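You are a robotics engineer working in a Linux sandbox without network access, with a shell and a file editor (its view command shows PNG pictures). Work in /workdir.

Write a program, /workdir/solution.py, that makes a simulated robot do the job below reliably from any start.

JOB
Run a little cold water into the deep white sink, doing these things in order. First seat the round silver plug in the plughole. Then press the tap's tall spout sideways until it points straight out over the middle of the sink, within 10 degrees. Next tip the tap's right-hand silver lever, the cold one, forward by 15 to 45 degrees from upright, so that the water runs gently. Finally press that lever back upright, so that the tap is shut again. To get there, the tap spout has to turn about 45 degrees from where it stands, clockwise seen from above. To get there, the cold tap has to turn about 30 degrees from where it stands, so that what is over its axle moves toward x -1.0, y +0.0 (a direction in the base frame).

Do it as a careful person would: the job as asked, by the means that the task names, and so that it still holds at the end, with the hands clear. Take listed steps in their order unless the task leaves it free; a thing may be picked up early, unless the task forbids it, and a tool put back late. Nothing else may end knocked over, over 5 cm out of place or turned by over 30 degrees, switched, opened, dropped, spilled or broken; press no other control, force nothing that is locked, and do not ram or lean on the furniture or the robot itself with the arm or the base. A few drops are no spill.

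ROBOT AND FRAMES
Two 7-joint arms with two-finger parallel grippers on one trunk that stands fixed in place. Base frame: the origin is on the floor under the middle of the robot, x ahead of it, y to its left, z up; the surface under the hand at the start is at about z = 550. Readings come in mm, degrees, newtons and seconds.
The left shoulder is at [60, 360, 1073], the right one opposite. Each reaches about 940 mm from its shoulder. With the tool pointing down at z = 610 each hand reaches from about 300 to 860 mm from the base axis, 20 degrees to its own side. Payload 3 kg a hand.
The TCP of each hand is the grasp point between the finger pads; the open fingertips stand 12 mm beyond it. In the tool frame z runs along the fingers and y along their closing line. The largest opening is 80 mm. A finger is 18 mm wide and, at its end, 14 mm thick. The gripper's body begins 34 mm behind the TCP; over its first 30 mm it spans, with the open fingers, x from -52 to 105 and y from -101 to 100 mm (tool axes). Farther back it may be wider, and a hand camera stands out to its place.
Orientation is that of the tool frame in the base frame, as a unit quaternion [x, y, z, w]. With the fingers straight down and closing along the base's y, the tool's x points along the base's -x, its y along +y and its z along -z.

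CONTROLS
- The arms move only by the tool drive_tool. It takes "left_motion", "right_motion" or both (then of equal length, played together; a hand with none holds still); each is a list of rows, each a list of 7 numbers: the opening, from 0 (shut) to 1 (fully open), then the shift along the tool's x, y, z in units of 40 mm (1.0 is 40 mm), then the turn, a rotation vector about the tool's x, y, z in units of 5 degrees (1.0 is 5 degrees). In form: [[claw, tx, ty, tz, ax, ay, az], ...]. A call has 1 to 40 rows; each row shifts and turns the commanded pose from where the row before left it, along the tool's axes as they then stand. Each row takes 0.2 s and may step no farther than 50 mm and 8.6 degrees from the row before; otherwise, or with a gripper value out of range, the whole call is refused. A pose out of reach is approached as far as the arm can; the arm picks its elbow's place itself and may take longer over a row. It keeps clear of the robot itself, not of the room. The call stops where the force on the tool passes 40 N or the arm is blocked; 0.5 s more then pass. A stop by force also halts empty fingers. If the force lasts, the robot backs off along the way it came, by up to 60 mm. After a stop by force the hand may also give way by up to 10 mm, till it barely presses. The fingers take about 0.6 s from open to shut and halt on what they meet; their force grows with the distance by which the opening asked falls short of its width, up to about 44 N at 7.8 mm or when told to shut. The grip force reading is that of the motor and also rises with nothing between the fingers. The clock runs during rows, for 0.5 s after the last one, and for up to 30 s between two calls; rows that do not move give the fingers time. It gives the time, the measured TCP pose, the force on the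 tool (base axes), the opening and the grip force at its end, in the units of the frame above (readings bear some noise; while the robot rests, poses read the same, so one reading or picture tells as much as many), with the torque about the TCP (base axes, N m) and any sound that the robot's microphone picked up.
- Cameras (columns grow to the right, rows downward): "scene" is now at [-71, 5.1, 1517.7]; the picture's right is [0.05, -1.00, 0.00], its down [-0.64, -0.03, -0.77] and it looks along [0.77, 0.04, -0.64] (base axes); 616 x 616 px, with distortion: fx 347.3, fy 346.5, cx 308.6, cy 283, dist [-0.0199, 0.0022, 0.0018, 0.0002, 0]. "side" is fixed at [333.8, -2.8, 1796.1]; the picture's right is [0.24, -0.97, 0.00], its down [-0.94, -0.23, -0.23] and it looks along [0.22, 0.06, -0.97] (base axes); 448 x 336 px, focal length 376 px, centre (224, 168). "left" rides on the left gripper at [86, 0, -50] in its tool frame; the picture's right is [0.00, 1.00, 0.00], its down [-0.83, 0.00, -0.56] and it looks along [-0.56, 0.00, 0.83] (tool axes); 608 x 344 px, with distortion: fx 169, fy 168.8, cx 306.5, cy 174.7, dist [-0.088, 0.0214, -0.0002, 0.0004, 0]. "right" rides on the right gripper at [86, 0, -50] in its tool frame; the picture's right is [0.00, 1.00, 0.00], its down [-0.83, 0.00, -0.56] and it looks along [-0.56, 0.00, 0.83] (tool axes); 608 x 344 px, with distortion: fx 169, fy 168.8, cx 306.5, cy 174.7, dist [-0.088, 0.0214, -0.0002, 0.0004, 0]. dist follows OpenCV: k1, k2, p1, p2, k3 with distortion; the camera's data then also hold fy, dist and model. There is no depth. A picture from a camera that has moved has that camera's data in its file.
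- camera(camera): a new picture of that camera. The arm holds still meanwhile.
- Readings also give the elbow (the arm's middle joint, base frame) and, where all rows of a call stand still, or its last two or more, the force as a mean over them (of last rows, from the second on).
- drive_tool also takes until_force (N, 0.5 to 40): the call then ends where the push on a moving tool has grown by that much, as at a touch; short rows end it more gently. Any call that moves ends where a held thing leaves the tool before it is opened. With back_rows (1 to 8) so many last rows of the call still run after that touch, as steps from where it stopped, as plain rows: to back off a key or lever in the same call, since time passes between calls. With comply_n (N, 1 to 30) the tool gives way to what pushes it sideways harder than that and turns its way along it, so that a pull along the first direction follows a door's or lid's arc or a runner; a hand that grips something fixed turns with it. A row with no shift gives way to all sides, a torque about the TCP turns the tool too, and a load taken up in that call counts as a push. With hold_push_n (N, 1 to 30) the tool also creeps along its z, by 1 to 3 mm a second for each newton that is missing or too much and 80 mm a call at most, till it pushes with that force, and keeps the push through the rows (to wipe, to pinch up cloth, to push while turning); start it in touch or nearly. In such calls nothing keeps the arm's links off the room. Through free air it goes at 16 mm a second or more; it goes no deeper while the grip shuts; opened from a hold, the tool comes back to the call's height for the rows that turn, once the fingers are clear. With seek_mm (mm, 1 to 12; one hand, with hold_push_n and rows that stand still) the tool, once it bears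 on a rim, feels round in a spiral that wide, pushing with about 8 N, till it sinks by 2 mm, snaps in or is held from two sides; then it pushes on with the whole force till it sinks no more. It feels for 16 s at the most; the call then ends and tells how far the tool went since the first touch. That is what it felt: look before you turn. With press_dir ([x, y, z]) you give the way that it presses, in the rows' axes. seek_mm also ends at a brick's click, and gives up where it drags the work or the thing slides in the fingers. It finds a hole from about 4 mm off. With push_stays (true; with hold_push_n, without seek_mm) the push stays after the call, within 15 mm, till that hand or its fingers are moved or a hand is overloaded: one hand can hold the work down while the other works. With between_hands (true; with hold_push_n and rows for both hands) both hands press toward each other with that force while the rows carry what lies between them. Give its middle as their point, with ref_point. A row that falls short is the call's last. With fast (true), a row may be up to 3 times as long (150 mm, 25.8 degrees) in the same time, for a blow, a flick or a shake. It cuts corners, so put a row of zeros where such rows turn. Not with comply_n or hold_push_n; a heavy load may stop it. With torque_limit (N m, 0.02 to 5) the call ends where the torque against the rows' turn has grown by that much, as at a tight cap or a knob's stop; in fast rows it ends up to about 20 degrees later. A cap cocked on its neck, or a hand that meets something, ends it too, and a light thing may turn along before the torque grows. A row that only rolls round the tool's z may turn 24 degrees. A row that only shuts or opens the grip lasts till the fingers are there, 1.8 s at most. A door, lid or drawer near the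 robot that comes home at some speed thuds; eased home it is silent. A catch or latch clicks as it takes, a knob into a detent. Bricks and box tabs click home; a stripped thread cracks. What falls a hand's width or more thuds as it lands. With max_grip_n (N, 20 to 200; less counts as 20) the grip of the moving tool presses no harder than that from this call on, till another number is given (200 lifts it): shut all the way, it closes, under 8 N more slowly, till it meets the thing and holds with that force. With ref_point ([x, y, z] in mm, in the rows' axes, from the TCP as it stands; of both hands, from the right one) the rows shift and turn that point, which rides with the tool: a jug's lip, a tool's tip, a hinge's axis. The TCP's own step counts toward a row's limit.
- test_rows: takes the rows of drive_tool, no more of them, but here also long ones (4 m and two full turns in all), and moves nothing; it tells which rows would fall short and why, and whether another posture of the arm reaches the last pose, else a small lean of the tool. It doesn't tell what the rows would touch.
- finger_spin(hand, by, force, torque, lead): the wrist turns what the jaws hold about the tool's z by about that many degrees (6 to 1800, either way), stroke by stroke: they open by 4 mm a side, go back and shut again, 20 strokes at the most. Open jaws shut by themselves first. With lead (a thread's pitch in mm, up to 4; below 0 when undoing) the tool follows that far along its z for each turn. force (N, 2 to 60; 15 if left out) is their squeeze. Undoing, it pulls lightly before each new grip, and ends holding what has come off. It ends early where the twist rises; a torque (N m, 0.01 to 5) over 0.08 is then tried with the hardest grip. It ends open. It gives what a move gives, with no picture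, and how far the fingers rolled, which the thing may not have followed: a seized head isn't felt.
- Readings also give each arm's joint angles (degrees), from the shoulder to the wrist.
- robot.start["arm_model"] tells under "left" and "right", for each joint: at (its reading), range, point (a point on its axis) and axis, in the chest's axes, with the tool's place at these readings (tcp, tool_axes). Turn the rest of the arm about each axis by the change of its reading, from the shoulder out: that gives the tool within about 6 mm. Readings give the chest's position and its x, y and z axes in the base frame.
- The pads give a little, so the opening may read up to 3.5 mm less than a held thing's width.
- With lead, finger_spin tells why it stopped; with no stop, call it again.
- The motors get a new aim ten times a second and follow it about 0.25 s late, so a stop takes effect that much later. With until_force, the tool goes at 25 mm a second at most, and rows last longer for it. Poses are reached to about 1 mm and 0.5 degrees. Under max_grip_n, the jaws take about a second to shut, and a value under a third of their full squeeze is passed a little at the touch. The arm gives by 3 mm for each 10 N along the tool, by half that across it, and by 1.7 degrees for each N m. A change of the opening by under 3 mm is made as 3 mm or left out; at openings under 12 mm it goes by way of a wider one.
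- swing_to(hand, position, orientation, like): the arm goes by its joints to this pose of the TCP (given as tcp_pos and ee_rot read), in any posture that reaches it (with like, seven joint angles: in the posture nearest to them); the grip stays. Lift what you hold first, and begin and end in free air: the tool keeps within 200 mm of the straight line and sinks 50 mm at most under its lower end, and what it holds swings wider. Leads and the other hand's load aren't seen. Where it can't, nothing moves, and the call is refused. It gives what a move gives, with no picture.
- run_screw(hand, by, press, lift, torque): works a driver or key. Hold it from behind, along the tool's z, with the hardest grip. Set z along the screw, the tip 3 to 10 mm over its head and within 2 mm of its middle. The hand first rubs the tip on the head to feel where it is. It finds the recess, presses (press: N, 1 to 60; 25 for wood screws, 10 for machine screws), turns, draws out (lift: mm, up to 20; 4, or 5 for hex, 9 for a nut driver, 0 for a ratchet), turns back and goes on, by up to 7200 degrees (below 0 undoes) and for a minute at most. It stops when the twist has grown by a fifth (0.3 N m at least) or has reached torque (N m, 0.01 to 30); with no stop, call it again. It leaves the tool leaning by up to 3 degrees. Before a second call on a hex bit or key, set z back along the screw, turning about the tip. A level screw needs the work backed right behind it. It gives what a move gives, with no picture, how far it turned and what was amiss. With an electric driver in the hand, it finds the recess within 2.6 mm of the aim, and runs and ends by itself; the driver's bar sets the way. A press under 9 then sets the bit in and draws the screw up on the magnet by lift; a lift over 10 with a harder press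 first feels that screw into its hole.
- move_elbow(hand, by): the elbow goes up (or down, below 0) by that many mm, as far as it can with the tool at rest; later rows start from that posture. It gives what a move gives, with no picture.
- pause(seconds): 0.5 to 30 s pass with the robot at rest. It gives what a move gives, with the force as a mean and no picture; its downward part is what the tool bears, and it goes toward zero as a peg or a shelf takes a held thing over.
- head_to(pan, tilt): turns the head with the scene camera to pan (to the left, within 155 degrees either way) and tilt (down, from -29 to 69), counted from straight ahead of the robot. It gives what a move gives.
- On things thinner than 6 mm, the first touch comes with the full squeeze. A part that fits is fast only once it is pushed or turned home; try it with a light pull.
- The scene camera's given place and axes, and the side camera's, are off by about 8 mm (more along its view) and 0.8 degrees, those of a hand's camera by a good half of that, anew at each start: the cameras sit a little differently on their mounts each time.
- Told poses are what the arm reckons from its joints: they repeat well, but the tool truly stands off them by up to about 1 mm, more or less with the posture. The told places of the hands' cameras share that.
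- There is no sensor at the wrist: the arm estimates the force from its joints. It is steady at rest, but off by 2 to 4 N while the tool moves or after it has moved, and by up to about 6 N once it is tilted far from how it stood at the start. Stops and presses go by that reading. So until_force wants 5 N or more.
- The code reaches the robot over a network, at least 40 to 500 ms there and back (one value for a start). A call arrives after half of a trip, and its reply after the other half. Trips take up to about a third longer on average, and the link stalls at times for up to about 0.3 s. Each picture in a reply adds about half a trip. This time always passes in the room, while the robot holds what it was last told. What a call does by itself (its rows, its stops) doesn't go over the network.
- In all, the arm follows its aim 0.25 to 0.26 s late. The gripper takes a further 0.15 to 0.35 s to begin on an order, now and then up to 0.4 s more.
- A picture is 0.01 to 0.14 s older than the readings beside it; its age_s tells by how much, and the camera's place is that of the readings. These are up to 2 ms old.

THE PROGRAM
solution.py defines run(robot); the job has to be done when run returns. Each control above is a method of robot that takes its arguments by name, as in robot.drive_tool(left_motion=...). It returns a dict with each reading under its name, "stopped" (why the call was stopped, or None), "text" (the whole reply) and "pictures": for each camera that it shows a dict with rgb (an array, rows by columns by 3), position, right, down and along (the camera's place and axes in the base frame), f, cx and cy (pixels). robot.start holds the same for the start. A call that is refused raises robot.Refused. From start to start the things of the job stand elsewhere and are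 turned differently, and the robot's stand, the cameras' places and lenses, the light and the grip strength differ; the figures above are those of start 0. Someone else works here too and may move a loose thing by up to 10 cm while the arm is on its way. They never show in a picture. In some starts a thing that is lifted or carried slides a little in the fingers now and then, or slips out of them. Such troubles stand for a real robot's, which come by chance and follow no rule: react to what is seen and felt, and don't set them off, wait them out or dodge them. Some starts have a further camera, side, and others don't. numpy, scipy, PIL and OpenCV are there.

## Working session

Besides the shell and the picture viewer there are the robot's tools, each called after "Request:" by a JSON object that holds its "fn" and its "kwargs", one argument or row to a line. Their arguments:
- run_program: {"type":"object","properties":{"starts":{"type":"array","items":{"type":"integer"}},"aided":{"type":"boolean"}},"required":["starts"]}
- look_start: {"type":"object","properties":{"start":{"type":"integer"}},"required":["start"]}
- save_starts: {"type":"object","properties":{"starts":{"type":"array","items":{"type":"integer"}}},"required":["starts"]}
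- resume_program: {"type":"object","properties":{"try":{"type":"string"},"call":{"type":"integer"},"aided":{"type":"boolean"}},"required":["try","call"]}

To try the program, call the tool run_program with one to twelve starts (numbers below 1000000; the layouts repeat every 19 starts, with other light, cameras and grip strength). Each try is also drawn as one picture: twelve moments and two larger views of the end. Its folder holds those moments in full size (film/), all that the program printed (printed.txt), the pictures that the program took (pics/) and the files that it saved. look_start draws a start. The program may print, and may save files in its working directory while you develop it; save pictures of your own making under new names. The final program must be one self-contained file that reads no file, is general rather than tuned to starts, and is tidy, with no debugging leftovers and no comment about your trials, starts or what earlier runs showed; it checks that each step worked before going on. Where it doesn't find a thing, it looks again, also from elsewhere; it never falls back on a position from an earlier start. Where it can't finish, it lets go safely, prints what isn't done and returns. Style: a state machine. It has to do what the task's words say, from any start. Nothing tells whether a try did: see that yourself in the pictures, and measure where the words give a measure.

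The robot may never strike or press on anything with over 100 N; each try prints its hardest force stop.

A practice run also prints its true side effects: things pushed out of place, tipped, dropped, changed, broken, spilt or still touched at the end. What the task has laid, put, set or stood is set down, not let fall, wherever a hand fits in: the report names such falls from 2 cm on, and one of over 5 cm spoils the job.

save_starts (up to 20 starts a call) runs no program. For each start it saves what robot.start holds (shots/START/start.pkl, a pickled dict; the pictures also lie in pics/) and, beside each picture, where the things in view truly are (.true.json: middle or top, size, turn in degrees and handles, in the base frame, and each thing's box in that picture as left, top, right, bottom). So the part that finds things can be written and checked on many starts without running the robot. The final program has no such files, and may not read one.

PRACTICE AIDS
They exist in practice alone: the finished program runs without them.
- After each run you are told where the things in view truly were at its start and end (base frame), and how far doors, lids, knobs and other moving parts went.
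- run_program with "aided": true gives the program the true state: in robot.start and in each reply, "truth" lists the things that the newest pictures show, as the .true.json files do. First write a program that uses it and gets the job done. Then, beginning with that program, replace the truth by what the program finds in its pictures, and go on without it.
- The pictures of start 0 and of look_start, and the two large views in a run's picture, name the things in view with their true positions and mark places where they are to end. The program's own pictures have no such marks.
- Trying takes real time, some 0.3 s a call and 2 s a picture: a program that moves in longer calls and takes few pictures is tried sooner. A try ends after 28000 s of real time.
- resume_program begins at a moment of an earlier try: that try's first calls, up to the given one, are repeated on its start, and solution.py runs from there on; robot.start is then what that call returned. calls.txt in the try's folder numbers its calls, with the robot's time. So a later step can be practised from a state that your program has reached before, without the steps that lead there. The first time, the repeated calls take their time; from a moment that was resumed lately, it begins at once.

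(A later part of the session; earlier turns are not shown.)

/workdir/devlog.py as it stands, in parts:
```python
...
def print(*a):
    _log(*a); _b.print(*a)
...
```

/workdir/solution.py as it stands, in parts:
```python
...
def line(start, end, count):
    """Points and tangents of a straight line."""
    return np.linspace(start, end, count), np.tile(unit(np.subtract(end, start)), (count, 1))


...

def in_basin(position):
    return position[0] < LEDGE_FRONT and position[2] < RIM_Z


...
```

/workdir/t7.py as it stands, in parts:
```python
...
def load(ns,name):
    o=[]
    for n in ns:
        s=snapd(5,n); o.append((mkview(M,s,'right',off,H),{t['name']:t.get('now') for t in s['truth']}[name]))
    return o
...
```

View /workdir/relook_check.png

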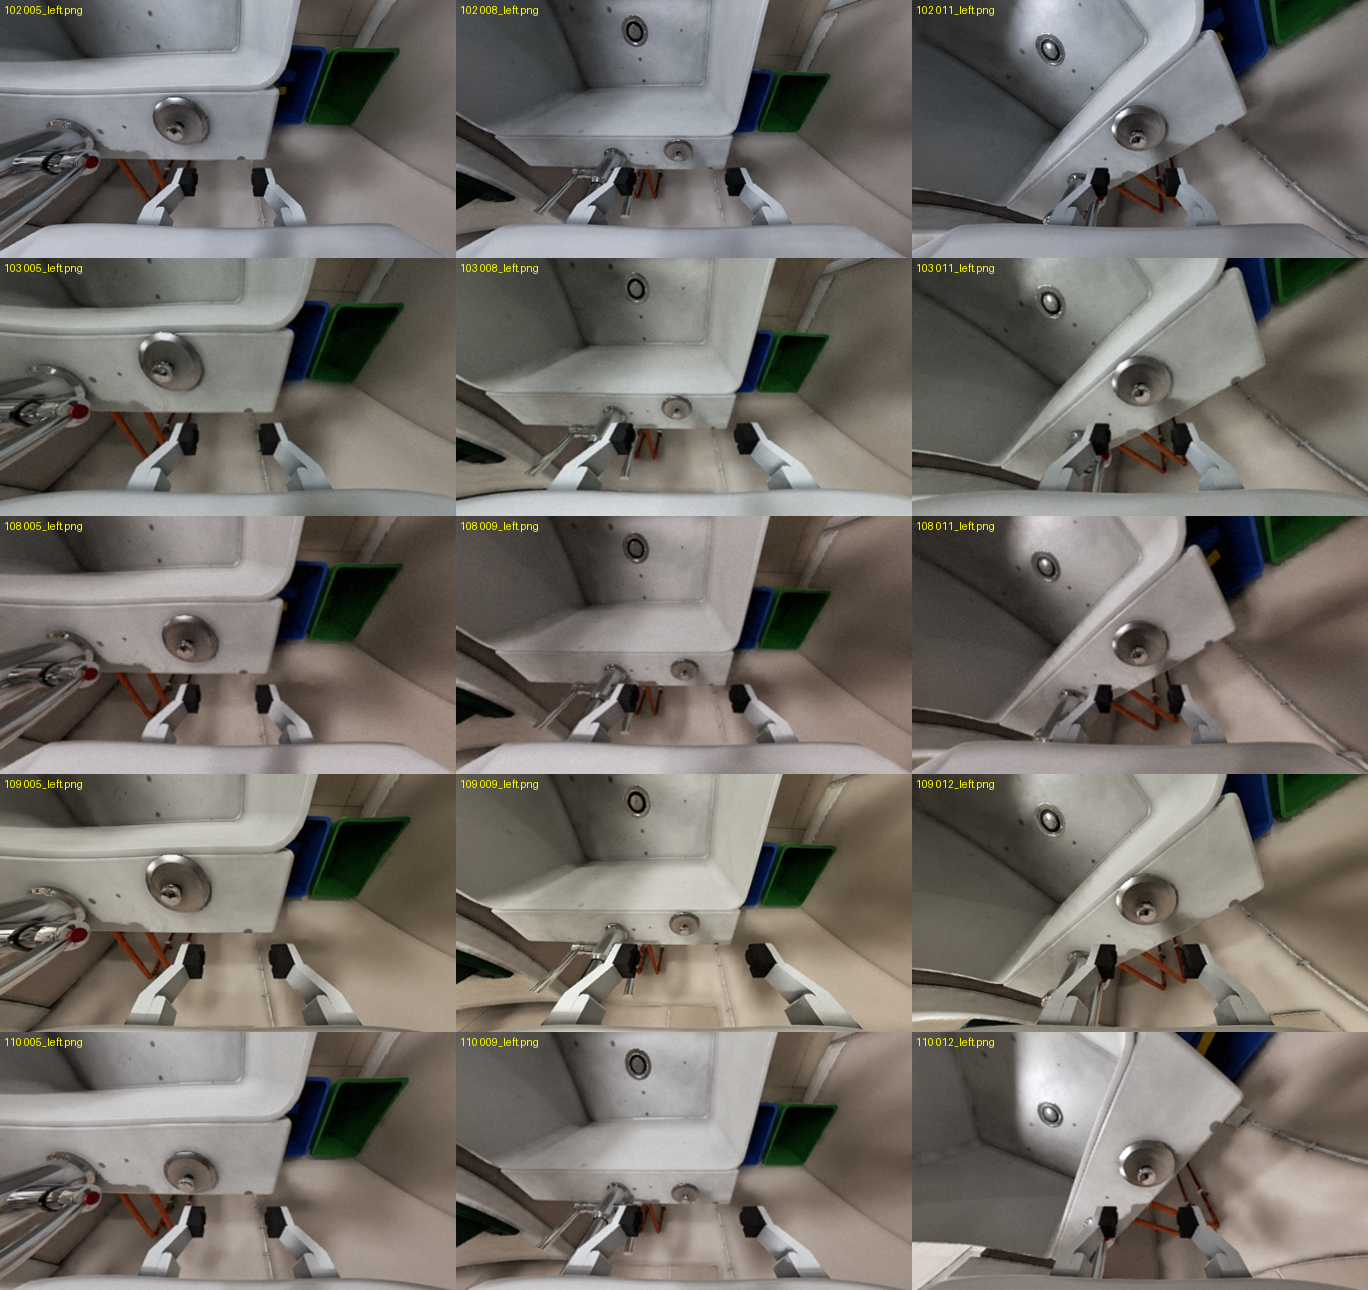

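```bash
cd /workdir && python3 - <<'E'
from PIL import Image, ImageDraw
import glob, os, json, numpy as np, cv2
import solution as S
print('RIM_Z', S.RIM_Z)
def ortho(f, z):
    c=json.load(open(f.replace('.png','.json')))
    img=np.array(Image.open(f).convert('RGB'))
    xs=np.arange(860,700,-0.6); ys=np.arange(380,20,-0.6)
    X,Y=np.meshgrid(xs,ys,indexing='ij')
    P=np.stack([X,Y,np.full_like(X,z)],-1)-np.array(c['position'])
    R=np.array([c['right'],c['down'],c['along']])
    Q=P@R.T
    K=np.array([[c['f'],0,c['cx']],[0,c.get('fy',c['f']),c['cy']],[0,0,1]])
    uv,_=cv2.projectPoints(Q.reshape(-1,1,3),np.zeros(3),np.zeros(3),K,np.array(c.get('dist',[0]*5),float))
    uv=uv.reshape(*X.shape,2).astype(np.float32)
    return Image.fromarray(cv2.remap(img,uv[...,0],uv[...,1],cv2.INTER_CUBIC))
W,H=600,267
im=Image.new('RGB',(W*2,H*5)); dr=ImageDraw.Draw(im)
for r,s in enumerate((102,103,108,109,110)):
    d=f'runs/019_start{s}/pics/'
    for c,f in enumerate((d+'000_left.png',d+'005_left.png')):
        im.paste(ortho(f,S.RIM_Z+5),(c*W,r*H))
        dr.text((c*W+4,r*H+4),f'{s} {os.path.basename(f)}',fill=(255,255,0))
        for y in range(350,20,-50):
            u=c*W+(380-y)/0.6
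            dr.line([u,r*H+H-14,u,r*H+H],fill=(255,0,0)); dr.text((u+2,r*H+H-14),str(y),fill=(255,255,0))
im.save('relook_ortho.png')
E
rm -rf __pycache__
```

```text
RIM_Z 860.0
```

View /workdir/relook_ortho.png

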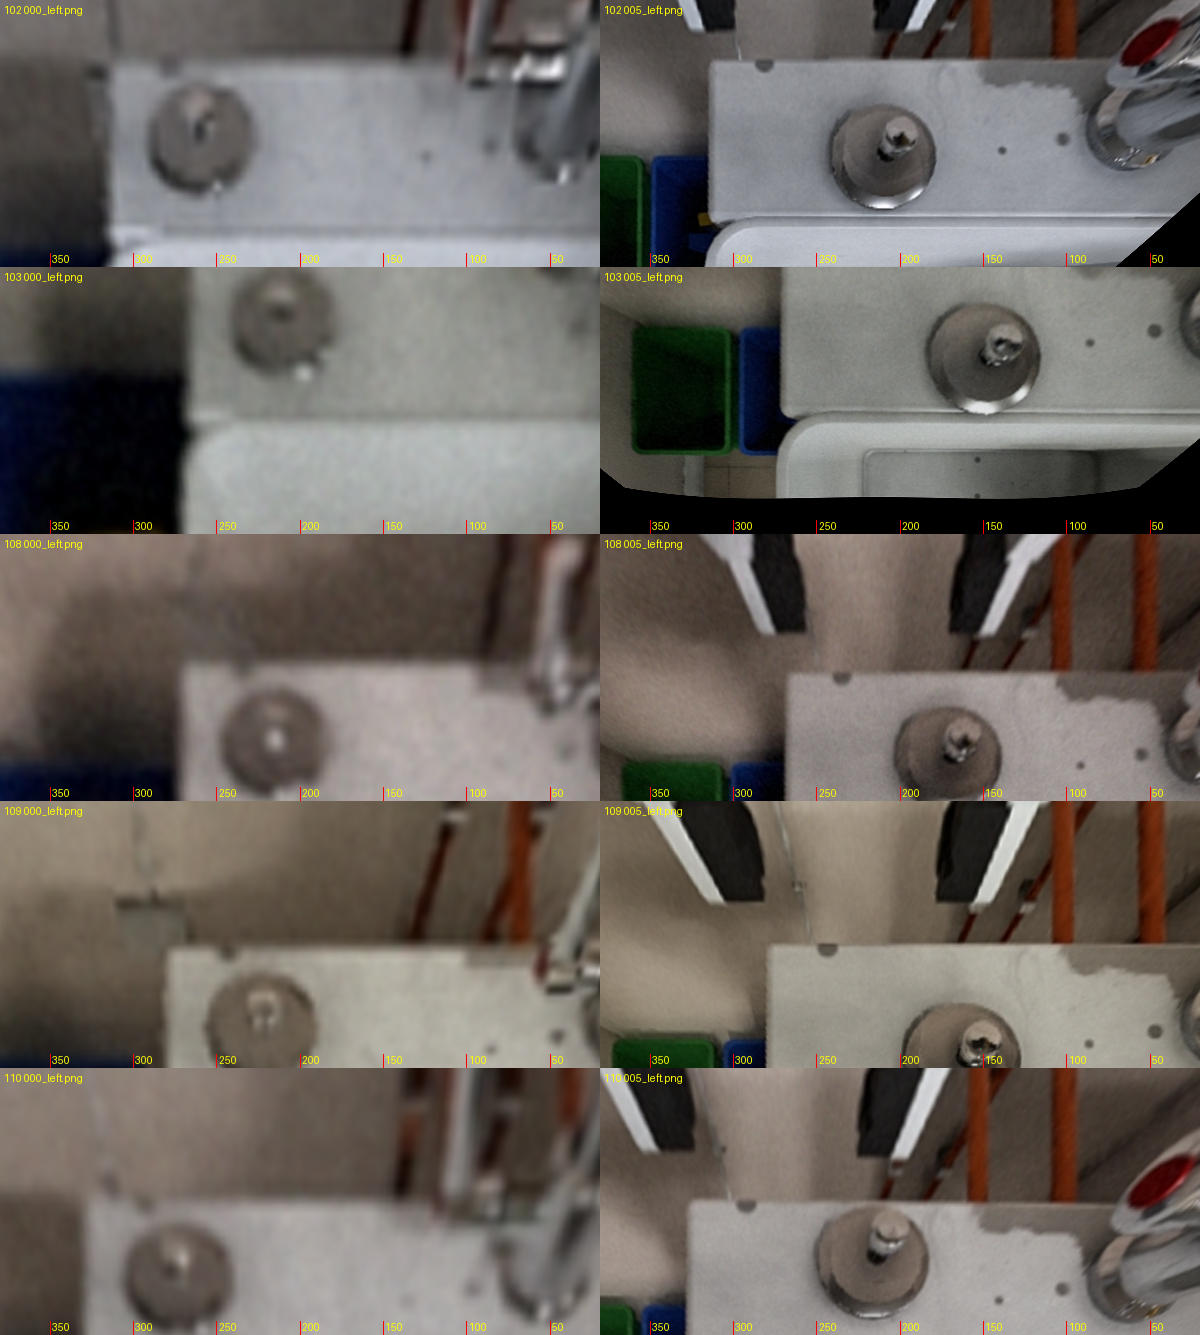

